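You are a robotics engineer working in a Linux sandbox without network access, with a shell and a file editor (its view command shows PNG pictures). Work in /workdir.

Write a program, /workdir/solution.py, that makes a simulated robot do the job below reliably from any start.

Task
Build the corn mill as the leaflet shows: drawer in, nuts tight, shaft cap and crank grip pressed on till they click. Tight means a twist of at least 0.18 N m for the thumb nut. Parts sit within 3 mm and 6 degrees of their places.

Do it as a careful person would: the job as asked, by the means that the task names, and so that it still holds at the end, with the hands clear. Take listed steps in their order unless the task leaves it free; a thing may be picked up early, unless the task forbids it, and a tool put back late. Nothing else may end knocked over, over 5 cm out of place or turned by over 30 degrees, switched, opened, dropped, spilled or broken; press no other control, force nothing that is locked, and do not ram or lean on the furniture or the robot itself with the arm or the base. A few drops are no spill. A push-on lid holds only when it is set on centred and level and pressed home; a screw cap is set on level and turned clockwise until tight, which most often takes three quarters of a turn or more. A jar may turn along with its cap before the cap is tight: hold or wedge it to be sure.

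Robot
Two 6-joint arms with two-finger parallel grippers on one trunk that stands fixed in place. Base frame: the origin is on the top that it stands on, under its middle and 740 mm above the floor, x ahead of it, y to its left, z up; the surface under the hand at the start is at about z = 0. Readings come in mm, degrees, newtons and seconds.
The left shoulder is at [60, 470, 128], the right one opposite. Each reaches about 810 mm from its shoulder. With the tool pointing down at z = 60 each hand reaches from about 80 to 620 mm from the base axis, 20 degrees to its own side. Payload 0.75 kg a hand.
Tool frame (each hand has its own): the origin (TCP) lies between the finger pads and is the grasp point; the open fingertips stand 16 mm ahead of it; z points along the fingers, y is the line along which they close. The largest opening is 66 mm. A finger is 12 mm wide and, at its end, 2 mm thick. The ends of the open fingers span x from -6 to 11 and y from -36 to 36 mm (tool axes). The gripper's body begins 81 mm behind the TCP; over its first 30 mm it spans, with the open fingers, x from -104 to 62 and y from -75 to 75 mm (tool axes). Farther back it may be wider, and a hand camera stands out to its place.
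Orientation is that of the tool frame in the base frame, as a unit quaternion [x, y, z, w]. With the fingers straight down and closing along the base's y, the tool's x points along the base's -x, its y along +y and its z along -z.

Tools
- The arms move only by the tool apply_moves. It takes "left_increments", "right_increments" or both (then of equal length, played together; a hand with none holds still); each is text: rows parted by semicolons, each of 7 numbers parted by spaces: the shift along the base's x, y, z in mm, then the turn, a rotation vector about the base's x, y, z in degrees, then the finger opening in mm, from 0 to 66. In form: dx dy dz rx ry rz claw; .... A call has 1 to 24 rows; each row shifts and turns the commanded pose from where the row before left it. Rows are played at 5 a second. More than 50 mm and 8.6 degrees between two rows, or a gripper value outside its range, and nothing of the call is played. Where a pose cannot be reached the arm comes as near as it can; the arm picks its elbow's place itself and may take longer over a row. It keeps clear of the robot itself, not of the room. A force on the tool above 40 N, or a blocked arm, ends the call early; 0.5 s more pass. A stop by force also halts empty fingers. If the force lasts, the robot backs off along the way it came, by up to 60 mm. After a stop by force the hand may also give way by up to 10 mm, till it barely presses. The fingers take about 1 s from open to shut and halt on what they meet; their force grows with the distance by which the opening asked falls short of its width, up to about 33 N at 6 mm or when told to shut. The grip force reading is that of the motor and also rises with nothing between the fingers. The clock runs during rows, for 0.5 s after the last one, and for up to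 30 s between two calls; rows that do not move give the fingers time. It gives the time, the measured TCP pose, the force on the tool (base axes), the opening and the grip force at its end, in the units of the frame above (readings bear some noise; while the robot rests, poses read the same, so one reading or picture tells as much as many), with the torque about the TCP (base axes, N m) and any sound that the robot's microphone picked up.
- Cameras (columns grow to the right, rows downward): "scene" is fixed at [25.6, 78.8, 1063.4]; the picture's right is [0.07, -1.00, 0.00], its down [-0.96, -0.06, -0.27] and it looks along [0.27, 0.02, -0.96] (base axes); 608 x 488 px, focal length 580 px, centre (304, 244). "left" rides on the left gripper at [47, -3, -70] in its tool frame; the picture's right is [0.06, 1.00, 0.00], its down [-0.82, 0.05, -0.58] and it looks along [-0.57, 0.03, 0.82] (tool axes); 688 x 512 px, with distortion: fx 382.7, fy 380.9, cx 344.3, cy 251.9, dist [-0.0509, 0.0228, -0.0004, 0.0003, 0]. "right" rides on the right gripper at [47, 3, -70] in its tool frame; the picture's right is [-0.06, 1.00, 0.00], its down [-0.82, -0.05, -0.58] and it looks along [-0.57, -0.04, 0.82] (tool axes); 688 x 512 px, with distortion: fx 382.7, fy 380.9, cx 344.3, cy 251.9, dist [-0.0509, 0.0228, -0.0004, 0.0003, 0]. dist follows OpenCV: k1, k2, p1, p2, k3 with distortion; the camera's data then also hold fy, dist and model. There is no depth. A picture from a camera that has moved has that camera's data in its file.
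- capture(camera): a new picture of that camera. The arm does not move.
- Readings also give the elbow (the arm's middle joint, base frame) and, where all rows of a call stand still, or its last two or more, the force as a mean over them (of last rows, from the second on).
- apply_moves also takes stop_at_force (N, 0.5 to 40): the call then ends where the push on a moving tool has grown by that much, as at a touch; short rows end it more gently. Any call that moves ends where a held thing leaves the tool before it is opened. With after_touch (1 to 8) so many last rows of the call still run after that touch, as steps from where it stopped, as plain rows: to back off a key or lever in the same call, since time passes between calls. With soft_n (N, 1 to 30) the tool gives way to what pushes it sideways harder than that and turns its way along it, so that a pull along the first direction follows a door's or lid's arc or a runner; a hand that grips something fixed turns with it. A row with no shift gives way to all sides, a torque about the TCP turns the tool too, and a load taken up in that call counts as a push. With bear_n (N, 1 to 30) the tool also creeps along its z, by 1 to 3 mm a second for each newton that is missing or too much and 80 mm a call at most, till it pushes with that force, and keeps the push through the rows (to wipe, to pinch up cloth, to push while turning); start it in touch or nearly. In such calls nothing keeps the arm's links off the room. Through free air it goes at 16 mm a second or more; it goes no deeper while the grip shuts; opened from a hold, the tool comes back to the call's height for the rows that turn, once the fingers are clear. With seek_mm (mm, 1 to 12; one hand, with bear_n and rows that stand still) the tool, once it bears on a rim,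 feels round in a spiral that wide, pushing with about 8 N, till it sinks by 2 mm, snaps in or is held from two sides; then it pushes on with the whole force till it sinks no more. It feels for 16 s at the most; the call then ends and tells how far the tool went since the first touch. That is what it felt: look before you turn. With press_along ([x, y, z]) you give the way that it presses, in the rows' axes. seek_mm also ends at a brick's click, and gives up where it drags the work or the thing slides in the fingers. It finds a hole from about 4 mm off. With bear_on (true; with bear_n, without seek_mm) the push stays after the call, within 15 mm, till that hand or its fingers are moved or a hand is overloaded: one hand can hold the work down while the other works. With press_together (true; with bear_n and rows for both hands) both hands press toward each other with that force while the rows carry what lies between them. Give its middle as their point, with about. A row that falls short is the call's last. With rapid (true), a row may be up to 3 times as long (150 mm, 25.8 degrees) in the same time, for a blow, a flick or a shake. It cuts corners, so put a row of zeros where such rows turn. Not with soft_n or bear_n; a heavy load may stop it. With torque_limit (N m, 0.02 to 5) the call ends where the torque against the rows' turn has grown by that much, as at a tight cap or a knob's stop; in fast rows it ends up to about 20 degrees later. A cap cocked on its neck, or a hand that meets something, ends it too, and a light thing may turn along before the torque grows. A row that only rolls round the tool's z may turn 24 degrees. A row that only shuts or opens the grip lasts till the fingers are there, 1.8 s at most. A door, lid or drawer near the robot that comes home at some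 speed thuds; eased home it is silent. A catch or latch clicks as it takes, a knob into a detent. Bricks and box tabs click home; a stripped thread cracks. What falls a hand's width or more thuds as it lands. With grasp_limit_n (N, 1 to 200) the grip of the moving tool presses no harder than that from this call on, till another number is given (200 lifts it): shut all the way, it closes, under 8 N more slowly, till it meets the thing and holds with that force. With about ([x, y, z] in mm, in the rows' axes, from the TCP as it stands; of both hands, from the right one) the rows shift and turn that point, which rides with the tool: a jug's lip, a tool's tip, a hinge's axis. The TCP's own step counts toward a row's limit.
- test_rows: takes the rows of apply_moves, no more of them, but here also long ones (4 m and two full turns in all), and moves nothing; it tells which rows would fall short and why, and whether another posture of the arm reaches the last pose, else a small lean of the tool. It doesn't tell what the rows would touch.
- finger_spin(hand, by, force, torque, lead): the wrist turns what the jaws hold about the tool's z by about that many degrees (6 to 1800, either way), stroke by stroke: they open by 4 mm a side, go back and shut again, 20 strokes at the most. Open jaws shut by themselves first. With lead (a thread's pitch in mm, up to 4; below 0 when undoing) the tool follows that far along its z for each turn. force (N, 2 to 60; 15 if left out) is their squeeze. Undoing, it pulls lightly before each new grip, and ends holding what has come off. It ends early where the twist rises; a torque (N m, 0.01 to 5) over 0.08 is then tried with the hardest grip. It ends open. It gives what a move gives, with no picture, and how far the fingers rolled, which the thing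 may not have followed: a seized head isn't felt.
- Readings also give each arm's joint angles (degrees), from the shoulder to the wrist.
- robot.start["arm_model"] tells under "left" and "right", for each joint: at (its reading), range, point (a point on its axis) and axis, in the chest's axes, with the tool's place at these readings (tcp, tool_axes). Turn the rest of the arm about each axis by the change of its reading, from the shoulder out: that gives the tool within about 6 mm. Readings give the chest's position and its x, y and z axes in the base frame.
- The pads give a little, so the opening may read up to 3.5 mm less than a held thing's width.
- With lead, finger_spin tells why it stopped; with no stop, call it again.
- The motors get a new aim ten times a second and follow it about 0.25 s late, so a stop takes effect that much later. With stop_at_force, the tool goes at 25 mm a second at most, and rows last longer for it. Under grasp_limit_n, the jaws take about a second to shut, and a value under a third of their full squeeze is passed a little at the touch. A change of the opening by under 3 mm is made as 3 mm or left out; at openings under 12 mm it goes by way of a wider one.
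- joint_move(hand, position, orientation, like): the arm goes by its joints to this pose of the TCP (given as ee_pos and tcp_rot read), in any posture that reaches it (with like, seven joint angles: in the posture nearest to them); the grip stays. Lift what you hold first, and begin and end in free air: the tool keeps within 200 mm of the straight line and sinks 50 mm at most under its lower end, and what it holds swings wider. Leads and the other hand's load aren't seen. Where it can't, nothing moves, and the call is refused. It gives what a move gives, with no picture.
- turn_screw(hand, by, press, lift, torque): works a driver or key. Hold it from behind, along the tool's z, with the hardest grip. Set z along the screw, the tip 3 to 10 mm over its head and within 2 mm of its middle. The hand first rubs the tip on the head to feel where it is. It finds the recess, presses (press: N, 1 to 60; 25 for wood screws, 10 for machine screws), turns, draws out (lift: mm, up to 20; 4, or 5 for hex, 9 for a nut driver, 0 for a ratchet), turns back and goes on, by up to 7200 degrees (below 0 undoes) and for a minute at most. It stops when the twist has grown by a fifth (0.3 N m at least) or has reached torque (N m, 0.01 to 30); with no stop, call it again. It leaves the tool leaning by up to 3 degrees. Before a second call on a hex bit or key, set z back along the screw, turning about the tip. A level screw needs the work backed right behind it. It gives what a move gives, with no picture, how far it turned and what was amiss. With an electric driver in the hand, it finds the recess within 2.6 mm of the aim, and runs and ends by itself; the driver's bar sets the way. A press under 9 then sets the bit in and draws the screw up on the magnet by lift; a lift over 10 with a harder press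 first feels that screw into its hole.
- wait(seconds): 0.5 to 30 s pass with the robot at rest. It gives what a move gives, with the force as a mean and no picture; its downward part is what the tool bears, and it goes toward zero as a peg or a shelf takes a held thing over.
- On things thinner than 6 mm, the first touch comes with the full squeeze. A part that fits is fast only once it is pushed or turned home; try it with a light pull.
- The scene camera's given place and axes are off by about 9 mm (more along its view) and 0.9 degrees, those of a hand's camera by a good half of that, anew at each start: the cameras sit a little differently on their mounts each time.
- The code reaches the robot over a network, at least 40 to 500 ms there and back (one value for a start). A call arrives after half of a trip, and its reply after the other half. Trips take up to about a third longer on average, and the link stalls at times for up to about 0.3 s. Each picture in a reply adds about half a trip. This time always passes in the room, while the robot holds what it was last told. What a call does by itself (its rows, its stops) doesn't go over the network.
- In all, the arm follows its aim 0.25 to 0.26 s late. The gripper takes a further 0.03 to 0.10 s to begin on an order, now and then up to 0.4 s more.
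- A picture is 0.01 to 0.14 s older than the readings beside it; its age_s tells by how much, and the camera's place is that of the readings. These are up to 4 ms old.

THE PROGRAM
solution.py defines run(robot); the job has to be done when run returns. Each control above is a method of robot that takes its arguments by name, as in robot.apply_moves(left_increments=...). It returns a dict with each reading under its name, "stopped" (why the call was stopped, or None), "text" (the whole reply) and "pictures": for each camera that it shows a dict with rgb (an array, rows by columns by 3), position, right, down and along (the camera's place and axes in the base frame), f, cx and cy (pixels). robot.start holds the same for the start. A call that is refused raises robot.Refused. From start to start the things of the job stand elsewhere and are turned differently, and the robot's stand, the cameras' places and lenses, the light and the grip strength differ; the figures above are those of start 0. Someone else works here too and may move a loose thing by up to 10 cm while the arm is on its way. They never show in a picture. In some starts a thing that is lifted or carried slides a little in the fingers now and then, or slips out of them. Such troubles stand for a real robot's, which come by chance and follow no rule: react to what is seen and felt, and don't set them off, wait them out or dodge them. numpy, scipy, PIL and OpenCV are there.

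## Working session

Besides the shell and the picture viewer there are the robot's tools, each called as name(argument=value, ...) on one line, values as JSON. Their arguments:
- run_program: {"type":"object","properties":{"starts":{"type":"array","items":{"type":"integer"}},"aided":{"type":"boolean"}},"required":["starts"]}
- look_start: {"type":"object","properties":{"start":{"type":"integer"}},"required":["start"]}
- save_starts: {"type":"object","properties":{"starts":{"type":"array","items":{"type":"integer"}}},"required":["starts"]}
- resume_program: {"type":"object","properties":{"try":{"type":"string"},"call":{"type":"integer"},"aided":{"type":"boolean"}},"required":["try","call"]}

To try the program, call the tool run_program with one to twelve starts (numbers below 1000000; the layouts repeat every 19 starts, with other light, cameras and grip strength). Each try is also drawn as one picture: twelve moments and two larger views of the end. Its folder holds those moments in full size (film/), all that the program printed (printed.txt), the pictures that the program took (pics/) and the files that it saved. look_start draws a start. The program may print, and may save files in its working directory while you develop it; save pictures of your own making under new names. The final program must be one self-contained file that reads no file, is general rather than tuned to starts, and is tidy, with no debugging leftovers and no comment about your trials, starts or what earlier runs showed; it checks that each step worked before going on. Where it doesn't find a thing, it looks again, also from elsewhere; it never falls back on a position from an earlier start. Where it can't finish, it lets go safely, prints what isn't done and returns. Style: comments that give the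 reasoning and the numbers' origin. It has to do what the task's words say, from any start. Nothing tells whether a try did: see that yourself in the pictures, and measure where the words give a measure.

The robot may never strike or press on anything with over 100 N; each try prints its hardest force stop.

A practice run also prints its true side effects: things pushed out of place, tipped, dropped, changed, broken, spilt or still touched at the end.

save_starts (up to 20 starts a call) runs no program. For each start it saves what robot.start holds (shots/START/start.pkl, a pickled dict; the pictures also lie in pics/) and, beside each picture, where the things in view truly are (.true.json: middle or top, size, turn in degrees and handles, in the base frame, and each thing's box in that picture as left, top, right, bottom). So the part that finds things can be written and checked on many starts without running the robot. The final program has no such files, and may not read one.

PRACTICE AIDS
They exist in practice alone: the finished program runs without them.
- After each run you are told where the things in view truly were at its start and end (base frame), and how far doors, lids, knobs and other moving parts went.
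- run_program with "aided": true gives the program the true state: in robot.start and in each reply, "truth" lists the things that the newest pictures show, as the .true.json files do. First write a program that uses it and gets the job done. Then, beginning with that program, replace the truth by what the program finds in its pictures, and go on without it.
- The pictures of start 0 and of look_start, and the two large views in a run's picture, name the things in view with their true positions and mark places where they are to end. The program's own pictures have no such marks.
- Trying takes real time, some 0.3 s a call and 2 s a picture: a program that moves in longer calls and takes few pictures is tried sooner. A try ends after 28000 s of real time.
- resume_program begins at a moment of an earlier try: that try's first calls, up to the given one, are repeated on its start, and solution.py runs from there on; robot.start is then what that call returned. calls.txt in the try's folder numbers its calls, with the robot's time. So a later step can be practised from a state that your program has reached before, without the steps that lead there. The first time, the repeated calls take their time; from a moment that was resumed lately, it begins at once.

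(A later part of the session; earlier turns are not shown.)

```bash
cd /workdir; cat src/10_geom.py src/20_solids.py src/30_view.py
```

```text
import cv2
import numpy as np
from scipy.spatial.transform import Rotation

# ------------------------------------------------------------------------------------------ poses
# Lengths are in mm and angles in degrees. A pose is a 4 x 4 matrix.

UP = np.array([0.0, 0.0, 1.0])


def pose(rot=None, at=(0, 0, 0)):
    T = np.eye(4)
    if rot is not None:
        T[:3, :3] = rot
    T[:3, 3] = at
    return T


def turn(rotvec):
    return Rotation.from_rotvec(np.asarray(rotvec, float), degrees=True).as_matrix()


def rotvec(rot):
    return Rotation.from_matrix(rot[:3, :3]).as_rotvec(degrees=True)


def upright(x, y, z=0.0, yaw=0.0):
    return pose(turn([0, 0, yaw]), (x, y, z))


def inverse(T):
    return pose(T[:3, :3].T, -T[:3, :3].T @ T[:3, 3])


def carry(T, points):
    return np.asarray(points, float) @ T[:3, :3].T + T[:3, 3]


def shifted(T, by):
    return pose(T[:3, :3], T[:3, 3] + np.asarray(by, float))


def nudged(T, step, about=None):
    """T shifted by step[:3] and turned by step[3:] about a point (its origin if none is given)."""
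    about = T[:3, 3] if about is None else about
    rot = turn(step[3:])
    return pose(rot @ T[:3, :3], rot @ (T[:3, 3] - about) + about + step[:3])


def gap(A, B):
    """The step that takes pose B to pose A."""
    return np.r_[A[:3, 3] - B[:3, 3], rotvec(A[:3, :3] @ B[:3, :3].T)]


def unit(v):
    v = np.asarray(v, float)
    return v / (np.linalg.norm(v, axis=-1, keepdims=True) + 1e-12)


def wrap(angle, period=360.0):
    return (angle + period / 2) % period - period / 2


def bearing(v):
    return float(np.degrees(np.arctan2(v[1], v[0])))


def heading(angle):
    return np.array([np.cos(np.radians(angle)), np.sin(np.radians(angle)), 0.0])


def yaw_of(T):
    return bearing(T[:3, 0])


def lean_of(T):
    return float(np.degrees(np.arccos(np.clip(T[2, 2], -1, 1))))


def swing(a, b):
    """The shortest rotation vector that takes direction a to direction b."""
    a, b = unit(a), unit(b)
    return unit(np.cross(a, b)) * np.degrees(np.arccos(np.clip(a @ b, -1, 1)))


# ----------------------------------------------------------------------------------------- solids
# Each solid tells which edges it shows to an eye (points, their directions, how much they count)
# and which rays it blocks.

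def spread(length, step, least=2):
    n = max(least, int(length / step + 0.37))
    return (np.arange(n) + 0.5) / n


class Lathe:
    """A turned solid. Its profile of (radius, height[, crease]) runs from the bottom round the
    outside to the top. A corner counts where it forms the outline, and elsewhere as much as its
    crease value says; one with a negative value never counts."""

    def __init__(self, profile, place=None, weight=1.0):
        self.rz = np.array([p[:2] for p in profile], float)
        self.crease = [p[2] if len(p) > 2 else 0.0 for p in profile]
        self.place = np.eye(4) if place is None else place
        self.weight = weight
        run = unit(np.diff(self.rz, axis=0))
        self.normal = np.c_[run[:, 1], -run[:, 0]]

    def edges(self, eye, step):
        eye = carry(inverse(self.place), eye)
        far, side = np.hypot(eye[0], eye[1]), np.arctan2(eye[1], eye[0])
        out = []
        for k, (r, z) in enumerate(self.rz):
            if r <= 0 or self.crease[k] < 0:
                continue
            a = 2 * np.pi * spread(2 * np.pi * r, step, 16)
            faces = [n[0] * (far * np.cos(a - side) - r) + n[1] * (eye[2] - z) > 0
                     for n in self.normal[[max(k - 1, 0), min(k, len(self.normal) - 1)]]]
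            w = np.where(faces[0] != faces[1], 1.0, np.where(faces[0], self.crease[k], 0.0))
            out.append(np.c_[r * np.cos(a), r * np.sin(a), z + 0 * a, -np.sin(a), np.cos(a), 0 * a, w])
        for (r0, z0), (r1, z1), n in zip(self.rz, self.rz[1:], self.normal):
            cosine = (n[0] * r0 + n[1] * (z0 - eye[2])) / (n[0] * far + 1e-9)
            if n[0] > 0.2 and abs(cosine) < 1 and z1 - z0 > 2:
                s = spread(np.hypot(r1 - r0, z1 - z0), step)[:, None]
                for a in side + np.arccos(cosine) * np.array([-1, 1]):
                    p, q = (np.array([r * np.cos(a), r * np.sin(a), z]) for r, z in ((r0, z0), (r1, z1)))
                    out.append(np.c_[p + s * (q - p), np.tile(unit(q - p), (len(s), 1)), np.ones(len(s))])
        out = np.vstack(out)
        return carry(self.place, out[:, :3]), out[:, 3:6] @ self.place[:3, :3].T, out[:, 6] * self.weight

    def blocks(self, points, rays):
        p = carry(inverse(self.place), points)[:, :, None]
        d = (rays @ self.place[:3, :3])[:, :, None]
        # The walls are sunk a little, so that a ray that grazes them passes.
        r0, z0 = (self.rz[:-1] - 0.05 * self.normal).T
        r1, z1 = (self.rz[1:] - 0.05 * self.normal).T
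        z1 = np.where(np.abs(z1 - z0) < 1e-3, z0 + 1e-3, z1)
        slope = (r1 - r0) / (z1 - z0)
        here, grows = r0 + slope * (p[:, 2] - z0), slope * d[:, 2]
        a = d[:, 0] ** 2 + d[:, 1] ** 2 - grows ** 2
        b = p[:, 0] * d[:, 0] + p[:, 1] * d[:, 1] - here * grows
        c = p[:, 0] ** 2 + p[:, 1] ** 2 - here ** 2
        root = b * b - a * c
        hit = np.zeros(len(points), bool)
        for sign in (-1, 1):
            t = (-b + sign * np.sqrt(np.abs(root))) / (a + 1e-12)
            along = (p[:, 2] + t * d[:, 2] - z0) / (z1 - z0)
            hit |= ((root > 0) & (t > 0.4) & (along >= 0) & (along <= 1)).any(axis=1)
        return hit


class Prism:
    """An upright solid over a convex, anticlockwise outline. crease says how much its edges count
    where they do not form the outline; bevel is the radius to which they are rounded."""

    def __init__(self, outline, low, high, crease=0.0, bevel=0.0, place=None, weight=1.0, foot=1.0):
        ring = np.array(outline, float)
        n = len(ring)
        run = unit(np.roll(ring, -1, axis=0) - ring)
        self.normal = np.vstack([np.c_[run[:, 1], -run[:, 0], np.zeros(n)], -UP, UP])
        self.reach = np.r_[(self.normal[:n, :2] * ring).sum(axis=1), -low, high]
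        self.lines = []
        for k in range(n):
            a, b = ring[k], ring[(k + 1) % n]
            self.lines += [(np.r_[a, low], np.r_[b, low], k, n, foot),
                           (np.r_[a, high], np.r_[b, high], k, n + 1, 1.0),
                           (np.r_[a, low], np.r_[a, high], k, (k - 1) % n, 1.0)]
        self.crease, self.bevel, self.weight = crease, bevel, weight
        self.place = np.eye(4) if place is None else place

    def edges(self, eye, step):
        eye = carry(inverse(self.place), eye)
        facing = self.normal @ eye > self.reach
        out = [np.zeros((0, 7))]
        for a, b, f, g, w in self.lines:
            if not (facing[f] or facing[g]):
                continue
            along, corner = unit(b - a), self.normal[f] + self.normal[g]
            bulge = unit(corner)
            if facing[f] != facing[g]:
                bulge = unit(np.cross(along, eye - a))
                bulge *= np.sign(bulge @ corner)
            else:
                w = w * self.crease
            inset = self.bevel * (bulge - corner / (1 + self.normal[f] @ self.normal[g]))
            s = spread(np.linalg.norm(b - a), step)[:, None]
            out.append(np.c_[a + inset + s * (b - a), np.tile(along, (len(s), 1)), np.full(len(s), w)])
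        out = np.vstack(out)
        return carry(self.place, out[:, :3]), out[:, 3:6] @ self.place[:3, :3].T, out[:, 6] * self.weight

    def blocks(self, points, rays):
        room = self.reach - 0.05 - 0.3 * self.bevel - carry(inverse(self.place), points) @ self.normal.T
        speed = rays @ self.place[:3, :3] @ self.normal.T
        t = room / np.where(np.abs(speed) < 1e-9, 1e-9, speed)
        enters = np.where(speed < 0, t, -np.inf).max(axis=1)
        leaves = np.where(speed >= 0, t, np.inf).min(axis=1)
        return leaves > np.maximum(enters, 0.4) + 2 * self.bevel


def box(x0, x1, y0, y1, z0, z1, **kw):
    return Prism([(x0, y0), (x1, y0), (x1, y1), (x0, y1)], z0, z1, **kw)


class Line:
    """A line on a surface, such as the rim of a hole. It shows from the side that `side` points to."""

    def __init__(self, points, side=UP, weight=1.0):
        self.points, self.side, self.weight = np.array(points, float), np.array(side, float), weight

    def edges(self, eye, step):
        runs = np.diff(self.points, axis=0)
        far = np.r_[0, np.cumsum(np.linalg.norm(runs, axis=1))]
        s = spread(far[-1], step, 12) * far[-1]
        k = np.searchsorted(far, s) - 1
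        p = self.points[k] + unit(runs[k]) * (s - far[k])[:, None]
        return p, unit(runs[k]), self.weight * ((eye - p) @ self.side > 0)

    def blocks(self, points, rays):
        return np.zeros(len(points), bool)


def circle(x, y, z, radius, corners=48, start=0.0):
    a = np.radians(start + np.arange(corners + 1) * 360.0 / corners)
    return np.c_[x + radius * np.cos(a), y + radius * np.sin(a), z + 0 * a]


class Shape:
    """A rigid set of solids. Another shape can be one of them, at a given place."""

    def __init__(self, solids, place=None, weight=1.0):
        self.solids, self.weight = list(solids), weight
        self.place = np.eye(4) if place is None else place

    def at(self, place, weight=1.0):
        return Shape([self], place, weight)

    def edges(self, eye, step):
        eye = carry(inverse(self.place), eye)
        p, t, w = (np.concatenate(part) for part in zip(*(s.edges(eye, step) for s in self.solids)))
        return carry(self.place, p), t @ self.place[:3, :3].T, w * self.weight

    def blocks(self, points, rays):
        points, rays = carry(inverse(self.place), points), rays @ self.place[:3, :3]
        return np.any([s.blocks(points, rays) for s in self.solids], axis=0)


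# --------------------------------------------------------------------------------------- pictures

class View:
    """A picture with its camera. `hidden` marks what the robot's own fingers cover."""

    def __init__(self, picture, place=None):
        self.rgb = np.asarray(picture["rgb"])[:, :, :3].astype(np.float32)
        self.focal = np.array([picture["f"], picture.get("fy", picture["f"])], float)
        self.centre = np.array([picture["cx"], picture["cy"]], float) - 0.5
        self.dist = np.array(picture.get("dist", [0] * 5), float)
        if place is None:
            u, _, v = np.linalg.svd(np.column_stack([picture[k] for k in ("right", "down", "along")]))
            place = pose(u @ v, picture["position"])
        self.place = place
        self.hidden = np.zeros(self.rgb.shape[:2], bool)
        self.smooth = cv2.GaussianBlur(self.rgb, (0, 0), 0.6)
        self.slants = {}

    @property
    def eye(self):
        return self.place[:3, 3]

    def project(self, points):
        p = (points - self.eye) @ self.place[:3, :3]
        x, y = (p[..., k] / np.maximum(p[..., 2], 1.0) for k in (0, 1))
        k1, k2, p1, p2, k3 = self.dist
        r = np.minimum(x * x + y * y, 2.0)
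        grow = 1 + r * (k1 + r * (k2 + r * k3))
        return np.stack([x * grow + 2 * p1 * x * y + p2 * (r + 2 * x * x),
                         y * grow + p1 * (r + 2 * y * y) + 2 * p2 * x * y], axis=-1) * self.focal + self.centre

    def rays(self, pixels):
        flat = (np.asarray(pixels, float).reshape(-1, 1, 2) - self.centre) / self.focal
        flat = cv2.undistortPoints(flat, np.eye(3), self.dist)[:, 0]
        return unit(np.c_[flat, np.ones(len(flat))] @ self.place[:3, :3].T)

    def on_level(self, pixels, z):
        rays = self.rays(pixels)
        return self.eye + rays * ((z - self.eye[2]) / np.minimum(rays[:, 2], -1e-3))[:, None]

    def shows(self, pixels, margin=4):
        h, w = self.hidden.shape
        u, v = np.rint(pixels[..., 0]).astype(int), np.rint(pixels[..., 1]).astype(int)
        inside = (u >= margin) & (u < w - margin) & (v >= margin) & (v < h - margin)
        return inside & ~self.hidden[np.clip(v, 0, h - 1), np.clip(u, 0, w - 1)]

    def slant(self, blur):
        """Per pixel, the direction of the edge there (as cosine and sine of twice its angle), of
        length 1 at a clear edge whatever the light, and near 0 in grain and soft shadow."""
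        if blur not in self.slants:
            log = cv2.GaussianBlur(np.log(self.rgb + 14), (0, 0), 0.9)
            gx, gy = (cv2.Scharr(log, cv2.CV_32F, *d, scale=1 / 32) for d in ((1, 0), (0, 1)))
            power = (gx * gx + gy * gy).sum(axis=2) + 0.055 ** 2
            both = np.dstack([(gx * gx - gy * gy).sum(axis=2), (2 * gx * gy).sum(axis=2)]) / power[..., None]
            self.slants[blur] = cv2.GaussianBlur(both, (0, 0), blur) if blur else both
        return self.slants[blur]

    def outline(self, shape, place, behind=(), spacing=5.0):
        """The edges of a shape that this picture should show: points, directions and weights."""
        eye = carry(inverse(place), self.eye)
        points, runs, weights = shape.edges(eye, spacing * np.linalg.norm(eye) / self.focal[0])
        keep = (weights > 0) & self.shows(self.project(carry(place, points)))
        points, runs, weights = points[keep], runs[keep], weights[keep]
        keep = ~shape.blocks(points, unit(eye - points))
        world = carry(place, points)
        for other in behind:
            keep &= ~other.blocks(world, unit(self.eye - world))
        return points[keep], runs[keep], weights[keep]

    def trace(self, points, runs):
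        """Pixels of edge points, the edges' normals there, and how many pixels a mm of edge takes."""
        pixels = self.project(points)
        along = (self.project(points + 0.1 * runs) - pixels) * 10
        return pixels, unit(along)[..., ::-1] * (1, -1), np.linalg.norm(along, axis=-1)

    def edges_near(self, pixels, normals, reach):
        """How far along each normal the best edge lies, and its contrast (0 where there is none)."""
        s = np.arange(-reach - 1.0, reach + 1.25, 0.5)
        line = pixels[:, None] + s[:, None] * normals[:, None]
        across = normals[:, None, ::-1] * (1, -1)
        colour = sum(cv2.remap(self.smooth, (line + k * across).astype(np.float32), None, cv2.INTER_LINEAR)
                     for k in (-1.5, 0, 1.5)) / 3
        change = np.linalg.norm(colour[:, 2:] - colour[:, :-2], axis=2)
        contrast = (change / (np.linalg.norm(colour[:, 1:-1], axis=2) + 40))[:, 1:-1]
        before, here, after = change[:, :-2], change[:, 1:-1], change[:, 2:]
        peaks = (here >= before) & (here > after) & self.shows(line[:, 2:-2], 1)
        merit = peaks * np.sqrt(contrast) * np.exp(-0.5 * (s[2:-2] / (0.6 * reach)) ** 2)
        k = np.arange(len(pixels)), merit.argmax(axis=1)
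        fine = 0.25 * (before[k] - after[k]) / np.minimum(before[k] - 2 * here[k] + after[k], -1e-6)
        return s[2:-2][k[1]] + np.clip(fine, -0.25, 0.25), contrast[k] * peaks[k]

    def agreement(self, points, runs, weights, blur=1.5, least=0.5):
        """How well edges lie on the picture's; points and runs may hold many trial places at once."""
        pixels, normals, _ = self.trace(points, runs)
        seen = self.shows(pixels) * weights
        u = np.clip(np.rint(pixels[..., 0]).astype(int), 0, self.rgb.shape[1] - 1)
        v = np.clip(np.rint(pixels[..., 1]).astype(int), 0, self.rgb.shape[0] - 1)
        slant, (nx, ny) = self.slant(blur)[v, u], np.moveaxis(normals, -1, 0)
        match = slant[..., 0] * (nx * nx - ny * ny) + slant[..., 1] * 2 * nx * ny
        return (match * seen).sum(axis=-1) / np.maximum(seen.sum(axis=-1), least * weights.sum() + 1e-9)


class Fit:
    """A shape's pose as found in pictures, the share of its edges that were there, how many
    edge points that was, and what they tell about the pose (an inverse covariance)."""

    def __init__(self, place, share=0.0, count=0, known=None):
        self.place, self.share, self.count, self.known = place, share, count, known


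def fit(views, shape, guess, doubt, behind=(), reaches=(8, 5, 3, 2, 2), start=None, spacing=4.0):
    """Move a shape till its edges lie on those of the pictures. doubt is how far the guess may be
    off: along x, y, z and about them, or a whole covariance."""
    doubt = np.asarray(doubt, float)
    prior = np.linalg.inv(doubt) if doubt.ndim == 2 else np.diag(doubt ** -2)
    result = Fit(guess if start is None else start)
    for reach in reaches:
        found = []
        for view in views:
            points, runs, weights = view.outline(shape, result.place, behind, spacing)
            if len(points) < 4:
                continue
            pixels, normals, size = view.trace(carry(result.place, points), runs @ result.place[:3, :3].T)
            offset, contrast = view.edges_near(pixels, normals, reach)
            # An edge seen nearly end on has its points crowded together.
            weights = weights * np.minimum(size / (np.median(size) + 1e-9), 1)
            found.append((view, points, pixels + offset[:, None] * normals, normals, weights,
                          np.clip((contrast - 0.02) / 0.06, 0, 1)))
        if not found:
            return Fit(result.place)
        weights, clear = (np.concatenate([f[k] for f in found]) for k in (4, 5))

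        def misses(place):
            return np.concatenate([((v.project(carry(place, p)) - at) * n).sum(axis=1) for v, p, at, n, _, _ in found])

        place = result.place
        for _ in range(3):
            miss = misses(place)
            slope = np.column_stack([(misses(nudged(place, 0.02 * e)) - miss) / 0.02 for e in np.eye(6)])
            # Neighbouring edge points err alike, so each counts as good to 1.5 pixels only.
            trust = weights * clear / (1 + (miss / (0.3 * reach)) ** 2) ** 2 / 1.5 ** 2
            known = slope.T @ (slope * trust[:, None])
            step = np.linalg.solve(known + prior, -slope.T @ (trust * miss) - prior @ gap(place, guess))
            place = nudged(place, step)
        met = weights * (clear > 0.3) * (np.abs(misses(place)) < 1.1)
        result = Fit(place, met.sum() / (weights.sum() + 1e-9), int(met.sum()), known)
    return result


def slide(view, shape, guess, reach, behind=(), yaws=(0,), blur=1.5):
    """The best place for a shape within `reach` mm across the line of sight, and its agreement."""
    sight = guess[:3, 3] - view.eye
    step = 1.3 * blur * np.linalg.norm(sight) / view.focal[0]
    a = unit(np.cross(sight, view.place[:3, 1]))
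    grid = np.arange(-int(reach / step), int(reach / step) + 1) * step
    shifts = (grid[:, None, None] * a + grid[None, :, None] * unit(np.cross(sight, a))).reshape(-1, 3)
    best = (guess, -1.0)
    for yaw in yaws:
        place = nudged(guess, np.array([0, 0, 0, 0, 0, yaw], float))
        points, runs, weights = view.outline(shape, place, behind, 7.0)
        if len(points) < 6:
            continue
        score = view.agreement(carry(place, points) + shifts[:, None], runs @ place[:3, :3].T, weights, blur, 0.8)
        k = (score * (1 - 0.12 * (shifts ** 2).sum(axis=1) / reach ** 2)).argmax()
        if score[k] > best[1]:
            best = (shifted(place, shifts[k]), float(score[k]))
    return best


def fingers(width):
    """The edges of the two fingers that a hand camera sees against the room (tool frame)."""
    lines = []
    for side in (-1, 1):
        def spot(x, y, z):
            return x, side * (y + width / 2), z
        lines += [Line([spot(8.8, -0.1, 16), spot(-1.1, -0.1, 16)], (1, 0, -1)),
                  Line([spot(-1.1, -0.1, 16), spot(-18.0, 4.64, -30.3)], (1, 0, -1)),
                  Line([spot(8.8, 1.9, 16), spot(16.1, 17.8, -20.3)], (1, 0, -1))]
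    return Shape(lines)


def hide_fingers(view, tool, width):
    rim = np.array([(8.8, -0.1, 16), (8.8, 1.9, 16), (16.1, 17.8, -20.3), (22.4, 19, -40), (24, 50, -40)])
    back = np.array([(-28, 7.5, -58), (-18.0, 4.64, -30.3), (-1.1, -0.1, 16)])
    mask = np.zeros(view.hidden.shape, np.uint8)
    for side in (-1, 1):
        a, b = (view.project(carry(tool, (p + (0, width / 2, 0)) * (1, side, 1))) for p in (rim, back))
        corners = [(344 + side * 2000, a[-1, 1]), (344 + side * 2000, 2000), (b[0, 0], 2000)]
        cv2.fillPoly(mask, [np.rint(np.vstack([a, corners, b])).astype(np.int32)], 1)
    view.hidden = cv2.dilate(mask, np.ones((7, 7), np.uint8)) > 0
```

```bash
cd /workdir; cat src/40_parts.py src/50_arm.py src/55_room.py src/60_survey.py
```

```text
# ------------------------------------------------------------------------------------ the mill's parts

ROD, ROD_TOP, PIN_TOP, DECK = 58.1, 184.0, 104.0, 75.5
DECK_SHAPE = Shape([box(-73, 73, -67, 67, 66, DECK, crease=0.3),
                    Lathe([(30, DECK), (30, 83.5, 0.5), (25.3, 83.5, 0.5), (25.3, DECK, -1)], weight=0.5)])
BODY = Shape([
    DECK_SHAPE,
    box(-78, 78, -65, 73, 2, 13.5, bevel=3, foot=0.3, weight=0.6),
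    box(-69.7, -53.3, -65, 65, 12.5, 67, crease=0.5, weight=0.6),
    box(53.3, 69.7, -65, 65, 12.5, 67, crease=0.5, weight=0.6),
    box(-54, 54, 53, 65, 12.5, 67, weight=0),
    Lathe([(3.8, 73, -1), (3.8, PIN_TOP - 2), (2.3, PIN_TOP), (0, PIN_TOP)], weight=0.5),
    Line([(-69.7, 65, 13.5), (69.7, 65, 13.5)], (0, 1, 0), 0.5),
    *(Line([(s * 53.3, -65, 13.5), (s * 69.7, -65, 13.5)], (0, -1, 0), 0.5) for s in (-1, 1)),
    *(Line([(s * 69.7, -65, 13.5), (s * 69.7, 65, 13.5)], (s, 0, 0), 0.5) for s in (-1, 1)),
    *(Lathe([(3.8, DECK), (3.8, ROD_TOP - 2), (2.6, ROD_TOP), (0, ROD_TOP)], pose(at=(s * ROD, 0, 0))) for s in (-1, 1))])


def tube(radius, bore, height):
    return Lathe([(bore, 0, -1), (radius, 0), (radius, height, 0.5), (bore, height, 0.7), (bore, 0, -1)])


def pointing(at, yaw, lean=0.0, toward=None):
    """A tool pose with the fingers down and the camera looking along the bearing yaw. The
    fingertips are then swung out by lean, toward that bearing unless another is given."""
    out = heading(yaw if toward is None else toward)
    return pose(turn(lean * np.cross(out, UP)) @ turn([0, 0, yaw]) @ np.diag([-1.0, 1.0, -1.0]), at)


def pinch(at, yaw, lean=0.0, toward=None):
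    """The tool pose that has the middle of the fingertips' ends at a point."""
    return pointing(at, yaw, lean, toward) @ pose(at=(-3.5, 0, -16))


def round_holds(tips, step=15, leans=(0, 12, 24)):
    """Ways to take a turned part, with the fingertips `tips` above its foot. A leaning hand
    turns about a point 6 mm up the pads, so that they stay on the part."""
    return [pinch((0, 0, tips + 6), yaw, lean) @ pose(at=(0, 0, 6)) for lean in leans for yaw in range(0, 360, step)]


class Kind:
    """What is known of a part: its shape (origin at its foot, as it stands in the mill), the room
    that it takes (blocks: x, y, half length, half width, corner radius, top), the width at
    which it is held, the tool poses that hold it, and the turn after which it is the same again."""

    def __init__(self, name, shape, blocks, width=0.0, holds=(), period=360.0):
        self.name, self.shape, self.width, self.holds, self.period = name, shape, width, holds, period
        self.blocks = np.array(blocks, float).reshape(-1, 6)
        self.height = self.blocks[:, 5].max()


def turned(name, solid, width, holds, period=15.0):
    return Kind(name, Shape([solid]), [(0, 0, 0, 0, *solid.rz.max(axis=0))], width, holds, period)


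MILL = Kind("mill body", BODY, [(0, 4, 75, 66, 3, 13.5), (0, 0, 72, 66, 1, DECK), (0, 0, 0, 0, 30, 83.5),
                                (0, 0, 0, 0, 3.8, PIN_TOP), (ROD, 0, 0, 0, 3.8, ROD_TOP), (-ROD, 0, 0, 0, 3.8, ROD_TOP)])
DRAWER = Kind("drawer", Shape([
    box(-51, 51, -48, 70.5, 0, 49, bevel=1.2, crease=0.2, foot=0.6),
    Line([(-47, -44, 49), (47, -44, 49), (47, 66.5, 49), (-47, 66.5, 49), (-47, -44, 49)], weight=0.5),
    Lathe([(4.5, 0), (4.5, 9, -1), (11, 11), (11, 19, 0.3), (8, 22), (0, 22)], pose(turn([90, 0, 0]), (0, -48, 25)))]),
    [(0, 11, 50, 58, 1, 49), (0, -59, 0, 0, 11, 36)], 4.0,
    [pinch((side * 23, -46, 25), 90 + side * 90) for side in (-1, 1)])
SPRING = turned("spring", Lathe([(5.1, 0, -1), (6.9, 0), (7.9, 1), (7.9, 13), (6.9, 14), (5.1, 13, 0.7), (5.1, 0, -1)]),
                15.8, round_holds(5))
SHAFT = Kind("burr shaft", Shape([Lathe([(0, 0), (15, 0), (8.4, 27, 0.5), (4.75, 27, -1), (4.75, 100.7), (3.9, 100.7, -1),
                                         (3.9, 115), (2.8, 115, -1), (2.8, 124.5), (1.8, 126), (0, 126)])]),
             [(0, 0, 0, 0, 15, 27), (0, 0, 0, 0, 4.8, 126)], 7.2, round_holds(102.5), 15.0)
RING = turned("ring burr", tube(23.8, 16, 40), 47.6, round_holds(31))
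HOPPER = Kind("hopper", Shape([Lathe([(24.1, 0, -1), (27.4, 0), (27.4, 32, -1), (43.2, 62), (43.2, 64, 0.3), (40.4, 64, 0.5),
                                      (24.1, 34, 0.5), (24.1, 0, -1)])]),
              [(0, 0, 0, 0, 43.2, 64)], 3.0,
              [pinch(heading(side) * 32.5 + 46 * UP, side + way, 27, side + 180) for side in range(0, 360, 15) for way in (-90, 90)], 15.0)
PILLAR = turned("pillar", tube(7.9, 5.2, 78), 15.8, round_holds(61))
BRIDGE = Kind("bridge", Shape([box(-72, 72, -12, 12, 0, 12, crease=0.3, foot=0.6), Line(circle(0, 0, 12, 5.7)),
                               Line(circle(ROD, 0, 12, 4.9)), Line(circle(-ROD, 0, 12, 4.9))]),
              [(0, 0, 71, 11, 1, 12)], 24.0, [pinch((0, 0, 2.5), yaw) for yaw in (0, 180)], 180.0)
NUT = turned("thumb nut", tube(12.4, 4.1, 16), 25.0, round_holds(5))
COLLAR = turned("collar", tube(16.7, 5.4, 22), 33.4, round_holds(8))
CRANK = Kind("crank", Shape([
    Lathe([(0, 0), (10.7, 0), (10.7, 16, 0.4), (0, 16)]), Line(circle(0, 0, 16, 4.46, 6)),
    Prism([(5, 6.7), (5, -6.7)] + [(81 + 6.7 * np.sin(a), -6.7 * np.cos(a)) for a in np.radians(range(0, 181, 30))],
          0, 8.4, bevel=0.8, foot=0.6),
    Lathe([(3.8, 8.4), (3.8, 23), (3.1, 24), (0, 24)], pose(at=(79.5, 0, 0)))]),
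    [(0, 0, 0, 0, 10.7, 16), (43, 0, 38, 0, 6.7, 8.4), (79.5, 0, 0, 0, 3.8, 24)], 21.4,
    [pinch((0, 0, 3.5), yaw) for yaw in (0, 180)])
GRIP = turned("crank grip", Lathe([(0, 0), (10.9, 0), (10.9, 18, -1), (15, 22), (15, 32, 0.3), (9, 37), (0, 37)]),
              30.0, round_holds(19))
CAP = turned("shaft cap", Lathe([(0, 0), (8.9, 0), (8.9, 13.2), (5, 17), (0, 17)]), 17.8, round_holds(4.5))


def tray(name, rim):
    """A tray of 300 x 220 mm with round corners; its floor is 4 mm above the table."""
    def border(inset, z):
        return np.vstack([circle(x * 132, y * 92, z, 18 - inset, 16, a)[:5] for x, y, a in
                          ((1, 1, 0), (-1, 1, 90), (-1, -1, 180), (1, -1, 270))] + [(150 - inset, 92, z)])
    return Kind(name, Shape([Line(border(0, rim - 1))]), [(0, 0, 132, 92, 18, rim)], period=180.0)


BURR_TRAY, DRAWER_TRAY = tray("burr tray", 20), tray("drawer tray", 12)
TRAY_FLOOR = 4.0


# ------------------------------------------------------------------------------------------- arms

JOINTS = [0, 1, 3, 4, 5, 6]    # the third of the seven readings belongs to no joint


class Trouble(Exception):
    """A step did not go as meant."""


class Chain:
    """An arm's kinematics, from the model that the robot gives at the start."""

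    def __init__(self, start, hand):
        model = start["arm_model"][hand]
        chest = pose(np.array(start["chest axes"], float).T, start["chest position"])
        self.at, self.range = (np.array(model[k], float)[JOINTS] for k in ("at", "range"))
        self.points = carry(chest, np.array(model["point"])[JOINTS])
        self.axes = unit(np.array(model["axis"])[JOINTS] @ chest[:3, :3].T)
        u, _, v = np.linalg.svd(np.array(model["tool_axes"]).T)
        self.tool = chest @ pose(u @ v, model["tcp"])
        self.cross = np.array([np.cross(np.eye(3), a) for a in self.axes])

    def forward(self, q):
        """The tool's pose, how it moves with a degree of each joint, and where the joints are."""
        T, points, axes = np.eye(4), np.zeros((6, 3)), np.zeros((6, 3))
        for k, a in enumerate(np.radians(q - self.at)):
            points[k], axes[k] = T[:3, :3] @ self.points[k] + T[:3, 3], T[:3, :3] @ self.axes[k]
            rot = np.eye(3) + np.sin(a) * self.cross[k] + (1 - np.cos(a)) * self.cross[k] @ self.cross[k]
            T = T @ pose(rot, self.points[k] - rot @ self.points[k])
        T = T @ self.tool
        return T, np.vstack([np.radians(np.cross(axes, T[:3, 3] - points).T), axes.T]), points

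    def solve(self, goal, q):
        """The joint angles nearest to q that give this pose, or None."""
        for _ in range(40):
            T, slope, _ = self.forward(q)
            miss = gap(goal, T)
            if np.abs(miss).max() < 0.003:
                return wrap(q)
            step = np.linalg.solve(slope.T @ slope + 1e-4 * np.eye(6), slope.T @ miss)
            q = q + step * min(1.0, 15 / np.abs(step).max())
        return None


class Arm:
    """One arm. Its joints rest anywhere within a band of friction round their orders, so it keeps
    track of that band and orders each joint to the band's far side. `errors` holds what the
    pictures have told about the readings: six joint offsets and the camera's misplacement."""

    def __init__(self, robot, hand):
        self.robot, self.hand = robot, hand
        self.chain = Chain(robot.start, hand)
        self.shoulder = self.chain.points[1]
        self.errors = np.zeros(12)
        self.mount = None                                         # the camera's pose in the tool frame
        self.held, self.hold = None, None                         # a thing, and its pose in the tool frame
        self.band = np.array([0.1, 0.7, 0.1, 0.15, 0.15, 0.1])    # half widths, degrees
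        self.droop = np.zeros(6)                                  # the band's middle less the order
        self.take(robot.start)
        self.order, self.claw = self.q.copy(), min(self.width, 66.0)

    def take(self, reply):
        self.reply = reply
        self.read = pose(Rotation.from_quat(reply[self.hand + "_tcp_rot"]).as_matrix(), reply[self.hand + "_ee_pos"])
        self.width = reply[self.hand + "_grip_width"]
        self.force = np.array(reply[self.hand + "_force"], float)
        # The TCP's place is read more finely than the joints, so it refines them.
        q = np.array(reply[self.hand + "_joint angles"], float)[JOINTS]
        T, slope, _ = self.chain.forward(q)
        self.q = q + np.linalg.pinv(slope[:3]) @ (self.read[:3, 3] - T[:3, 3])
        return reply

    def truly(self, q):
        """Where the tool is when the joints read q."""
        return self.chain.forward(q + self.errors[:6])[0] @ nudged(np.eye(4), self.errors[6:])

    @property
    def tool(self):
        return self.truly(self.q)

    def range_to(self, point):
        return float(np.linalg.norm((point - self.shoulder)[:2]))

    def joints_for(self, goal, stretch=594.0):
        """The readings at which the tool has this pose, or None. The wrist, 200 mm behind the TCP,
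        is kept within `stretch` of the shoulder; the straight arm would give 606 mm."""
        wrist = carry(goal, (0, 0, -200))
        if np.linalg.norm(wrist - self.shoulder) > stretch or self.range_to(wrist) < 110:
            return None
        # Start from an elbow-up posture that faces the goal.
        near = np.array([bearing(wrist - self.shoulder) * self.chain.axes[0, 2], 0, 80, 0, 80, 0.0])
        T, slope, _ = self.chain.forward(near)
        near[5] = gap(goal, T)[3:] @ slope[3:, 5]
        q = self.chain.solve(goal @ inverse(nudged(np.eye(4), self.errors[6:])), near)
        if q is None:
            return None
        q = q - self.errors[:6]
        inside = np.all((q > self.chain.range[:, 0] + 4) & (q < self.chain.range[:, 1] - 4))
        return q if inside and q[4] > 15 else None

    def call(self, name, **arguments):
        return self.take(getattr(self.robot, name)(**arguments))

    def play(self, steps, claw=None, **options):
        """Play rows of six numbers each; tell why they were stopped, if they were."""
        self.claw = self.claw if claw is None else float(np.clip(claw, 0, 66))
        rows = [" ".join(f"{x:.3f}" for x in (*step, self.claw)) for step in steps]
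        for k in range(0, len(rows), 24):
            reply = self.call("apply_moves", **{self.hand + "_increments": ";".join(rows[k:k + 24])}, **options)
            if reply["stopped"]:
                self.order = self.q.copy()
                return reply["stopped"]
        return None

    def between(self, a, b, shares):
        """Poses on the way from joints a to joints b. The TCP goes straight, and the tool turns as
        it would if all joints moved evenly, which keeps the wrist within its range."""
        first, last = (self.chain.forward(q)[0][:3, 3] for q in (a, b))
        return [pose(self.chain.forward(a + s * (b - a))[0][:3, :3], first + s * (last - first)) for s in shares]

    def steer(self, q, pace=45.0, learn=True, **options):
        """Go to where the joints read q, easing in and out, by `pace` mm a row at most."""
        way = np.where(np.abs(q - self.q) > 0.04, np.sign(q - self.q), 0)
        order = np.where(way != 0, q - self.droop + way * self.band, self.order)
        marks = self.between(self.order, order, np.linspace(0, 1, 9))
        steps = np.array([gap(b, a) for a, b in zip(marks, marks[1:])]).reshape(8, 2, 3)
        length, angle = 8 * np.linalg.norm(steps, axis=2).max(axis=0)
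        s = np.linspace(0, 1, 2 + int(1.5 * max(length / pace, angle / 8.2)))
        poses = self.between(self.order, order, s * s * (3 - 2 * s))
        before, self.order = self.q, order
        stopped = self.play([gap(b, a) for a, b in zip(poses, poses[1:])] + [np.zeros(6)], **options)
        if learn and not stopped:
            self.learn(before, way)
        return stopped

    def learn(self, before, way):
        lag = self.q - self.order
        moved = (self.q - before) * way > 0.05
        middle = np.where(moved, lag + way * self.band, np.clip(self.droop, lag - self.band, lag + self.band))
        # After a long move the load is a new one; after a short one half the miss is chance.
        self.droop = self.droop + (middle - self.droop) * (1.0 if np.abs(self.q - before).max() > 6 else 0.5)

    def move(self, goal, pace=45.0, **options):
        q = self.joints_for(goal, 601.0)
        if q is None:
            raise Trouble(f"the {self.hand} hand cannot reach {np.round(goal[:3, 3])}")
        return self.steer(q, pace, **options)

    def go(self, goal, pace=45.0, **options):
        """A move that has to run to its end."""
        stopped = self.move(goal, pace, **options)
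        if stopped:
            raise Trouble(f"the {self.hand} hand was stopped: {stopped}")

    def settle(self, goal, point=(0, 0, 0), within=0.6, tries=6):
        """Creep up to a pose till a point of the tool frame is that near its place, sideways."""
        for _ in range(tries):
            miss = carry(goal, point) - carry(self.tool, point)
            if np.hypot(*miss[:2]) < within and abs(miss[2]) < 1 + within and np.abs(gap(goal, self.tool)[3:]).max() < 0.4 + within / 2:
                break
            self.go(goal, 20)

    def lower(self, goal, step=3.0, give=4.0):
        """Go down to a pose in short steps. Tell how far above it the tool was held up: the arm
        gives by about 0.5 mm a newton, so a lag of `give` mm is a light push."""
        height = self.tool[2, 3] - goal[2, 3]
        while True:
            height = max(height - step, -give - 1)
            before, droop = self.q, self.droop
            self.go(shifted(goal, height * UP), 12)
            left = self.tool[2, 3] - goal[2, 3]
            if left - height > 2:
                self.droop = droop
            if left - height > give or left < -give / 2 or height <= -give - 1:
                return left

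    def relax(self):
        """Stop pushing: order the joints to where they are."""
        poses = self.between(self.order, self.q - self.droop, (0, 0.5, 1))
        self.order = self.q - self.droop
        self.play([gap(b, a) for a, b in zip(poses, poses[1:])])

    def grip(self, claw):
        self.play([np.zeros(6)], claw)
        return self.width


# -------------------------------------------------------------------------------------- clearance

class Thing:
    """One real part or tray: where it was last seen, and whether it sits in the mill."""

    def __init__(self, kind, place=None):
        self.kind, self.place, self.fitted = kind, place, False

    @property
    def at(self):
        return self.place[:3, 3]

    def seen_as(self):
        return self.kind.shape.at(self.place)

    def blocks(self, place=None):
        """The room that it takes: rows of x, y, yaw, half length, half width, radius and top."""
        place = self.place if place is None else place
        b = self.kind.blocks
        if lean_of(place) > 20:
            # Lying, it is covered by discs.
            p = carry(place, skin(self.kind))
            return np.c_[p[:, :2], np.zeros((len(p), 3)), np.full(len(p), 4.0), p[:, 2]]
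        p = carry(place, np.c_[b[:, :2], b[:, 5]])
        return np.c_[p[:, :2], np.full(len(b), yaw_of(place)), b[:, 2:5], p[:, 2]]


def skin(kind):
    """Points round a part's blocks, at its foot and at their tops."""
    out = []
    for x, y, a, b, r, top in kind.blocks:
        us, vs = (np.linspace(-h, h, 1 + int(np.ceil(h / 6))) for h in (a, b))
        edge = [(u, v) for u in us for v in vs if abs(u) == a or abs(v) == b]
        ring = circle(0, 0, 0, r, max(4, int(r / 1.5)))[:-1, :2]
        flat = (np.array(edge)[:, None] + ring).reshape(-1, 2) + (x, y)
        out += [np.c_[flat, np.full(len(flat), z)] for z in (0, top)]
    return np.vstack(out)


def hand_skin(width):
    """Points on the underside of a hand (tool frame): the wedge-shaped fingers, the rail that
    they run on, the housing beyond it and the camera before it."""
    def sheet(x0, x1, y, z):
        return [(u, v, z) for u in np.linspace(x0, x1, 1 + int((x1 - x0) / 9)) for v in np.linspace(-y, y, 1 + int(y / 4.5))]
    points = sheet(-35, 30, 76, -81) + sheet(-105, -35, 30, -81) + sheet(36, 63, 16, -58)
    for up in (0, 5, 10, 17, 25, 35, 45, 55, 70, 85):
        for x in np.linspace(max(-2 - 0.37 * up, -30), min(9 + 0.22 * up, 25), 3 + up // 15):
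            points += [(x, side * (width / 2 + y), 16 - up) for side in (-1, 1) for y in (0, min(2 + 0.44 * up, 38))]
    return np.array(points)


def room(points, blocks):
    """How far points stay clear of blocks (below 0: they cut into them)."""
    if not len(blocks):
        return np.inf
    d = points[:, None, :2] - blocks[:, :2]
    c, s = np.cos(np.radians(blocks[:, 2])), np.sin(np.radians(blocks[:, 2]))
    u = np.abs(d[..., 0] * c + d[..., 1] * s) - blocks[:, 3]
    v = np.abs(d[..., 1] * c - d[..., 0] * s) - blocks[:, 4]
    beside = np.hypot(np.maximum(u, 0), np.maximum(v, 0)) + np.minimum(np.maximum(u, v), 0) - blocks[:, 5]
    return float(np.maximum(beside, points[:, None, 2] - blocks[:, 6]).min())


def arm_room(arm, q, blocks):
    """The same for the wrist and the forearm, taken as 45 mm thick round their middle line."""
    T, _, joints = arm.chain.forward(q + arm.errors[:6])
    line = np.vstack([np.linspace(joints[2], joints[4], 12), np.linspace(joints[4], carry(T, (0, 0, -130)), 4)])
    return room(line, blocks) - 45


# ------------------------------------------------------------------------------------ calibration

# How far the readings may be off: the six joints (degrees), then the camera's place on the hand.
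ERROR_DOUBT = np.array([1.5, 0.8, 1.0, 4.0, 2.0, 3.5, 1.5, 1.0, 1.5, 0.5, 0.5, 0.6])
# What is left of a hand's pose error once those are known (play and flex), mm and degrees.
LEFT_OVER = np.array([0.4, 0.4, 0.4, 0.1, 0.1, 0.1])


def lever(arm):
    """How a step of a rigid thing at one point shows at another, `arm` away."""
    M = np.eye(6)
    M[:3, 3:] = -np.radians(np.cross(np.eye(3), arm))
    return M


class Mark:
    """A thing that stands still on a level top, at a known height, and serves as a landmark."""

    def __init__(self, place, height=0.0):
        self.place, self.height = place, height


class Survey:
    """Finds the arms' reading errors together with the landmarks' places: a landmark has to come
    out level, on the table and at one place from wherever either hand sees it."""

    def __init__(self, arms):
        self.arms, self.marks, self.sightings = list(arms), [], []
        self.doubt = np.diag(np.tile(ERROR_DOUBT, 2) ** 2)

    def slope(self, arm, q, point):
        """How something seen at a point moves with that arm's errors."""
        T, joints, _ = arm.chain.forward(q + arm.errors[:6])
        return lever(point - T[:3, 3]) @ np.c_[joints, np.kron(np.eye(2), T[:3, :3])]

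    def unsure(self, arm, point):
        """The covariance of the pose that this arm's camera would now give for a thing at point."""
        k = 12 * self.arms.index(arm)
        slope, move = self.slope(arm, arm.q, point), lever(point - arm.tool[:3, 3])
        return slope @ self.doubt[k:k + 12, k:k + 12] @ slope.T + move @ np.diag(LEFT_OVER ** 2) @ move.T

    def add(self, view, mark, found):
        if mark not in self.marks:
            self.marks.append(mark)
        move = lever(found.place[:3, 3] - view.tool[:3, 3])
        weight = np.linalg.inv(np.linalg.inv(found.known + 1e-6 * np.eye(6)) + move @ np.diag(LEFT_OVER ** 2) @ move.T)
        self.sightings.append((view.arm, view.q, inverse(view.tool) @ found.place, weight, mark))
        for _ in range(3):
            self.improve()

    def improve(self):
        size = 24 + 6 * len(self.marks)
        prior = np.r_[np.tile(ERROR_DOUBT, 2), np.tile([300, 300, 0.3, 0.08, 0.08, 300], len(self.marks))] ** -2.0
        now = np.concatenate([a.errors for a in self.arms] + [
            np.r_[0, 0, m.place[2, 3] - m.height, swing(UP, m.place[:3, 2])] for m in self.marks])
        normal, pull = np.diag(prior), prior * now
        for arm, q, relative, weight, mark in self.sightings:
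            seen = arm.truly(q) @ relative
            miss, slope = gap(seen, mark.place), np.zeros((6, size))
            a, m = 12 * self.arms.index(arm), 24 + 6 * self.marks.index(mark)
            slope[:, a:a + 12], slope[:, m:m + 6] = self.slope(arm, q, seen[:3, 3]), -np.eye(6)
            # A sighting that fits much worse than it should counts for less.
            weight = weight / max(1.0, np.sqrt(miss @ weight @ miss) / 4)
            normal += slope.T @ weight @ slope
            pull += slope.T @ weight @ miss
        self.doubt = np.linalg.inv(normal)
        step = -self.doubt @ pull
        for k, arm in enumerate(self.arms):
            arm.errors = arm.errors + step[12 * k:12 * k + 12]
        for k, mark in enumerate(self.marks):
            mark.place = nudged(mark.place, step[24 + 6 * k:30 + 6 * k])


def snap(arm):
    """A picture from a hand's camera, placed by that arm's corrected pose."""
    picture = arm.robot.capture(camera=arm.hand)["pictures"][arm.hand]
    if arm.mount is None:
        arm.mount = find_mount(arm, picture)
    view = View(picture, arm.tool @ arm.mount)
    view.arm, view.q, view.tool = arm, arm.q, arm.tool
    hide_fingers(view, view.tool, arm.width)
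    return view


def find_mount(arm, picture):
    """The camera's place on the hand, from where it sees the fingers. It is given least well
    along its view, so that depth is searched."""
    given = inverse(arm.read) @ View(picture).place
    view, shape = View(picture, given), fingers(arm.width)
    tries = [slide(view, shape, pose(at=given[:3, 2] * depth), 12, blur=2) for depth in range(-18, 19, 4)]
    found = fit([view], shape, np.eye(4), [6, 6, 6, 0.3, 0.3, 0.3], start=max(tries, key=lambda t: t[1])[0])
    return inverse(found.place) @ given


def lock_on(view, shape, core, guess, doubt, reach, behind=(), good=0.7):
    """Fit a big shape whose pose is known only roughly: first its core is slid over the picture,
    under a few leans, since the camera itself may lean by some degrees more than is read."""
    best = Fit(guess)
    for lean in ((0, 0), (4, 0), (-4, 0), (0, 4), (0, -4)):
        leaned = nudged(guess, np.r_[0, 0, 0, lean, 0], guess[:3, 3] + DECK * UP)
        start = slide(view, core, leaned, reach, behind, (-6, 0, 6), 2)[0]
        found = fit([view], shape, guess, doubt, behind, (12, 10, 8, 5, 3, 2), start, 7)
        best = max(best, found, key=lambda f: f.share)
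        if best.share > good:
            break
    return fit([view], shape, guess, doubt, behind, (3, 2), best.place)
```

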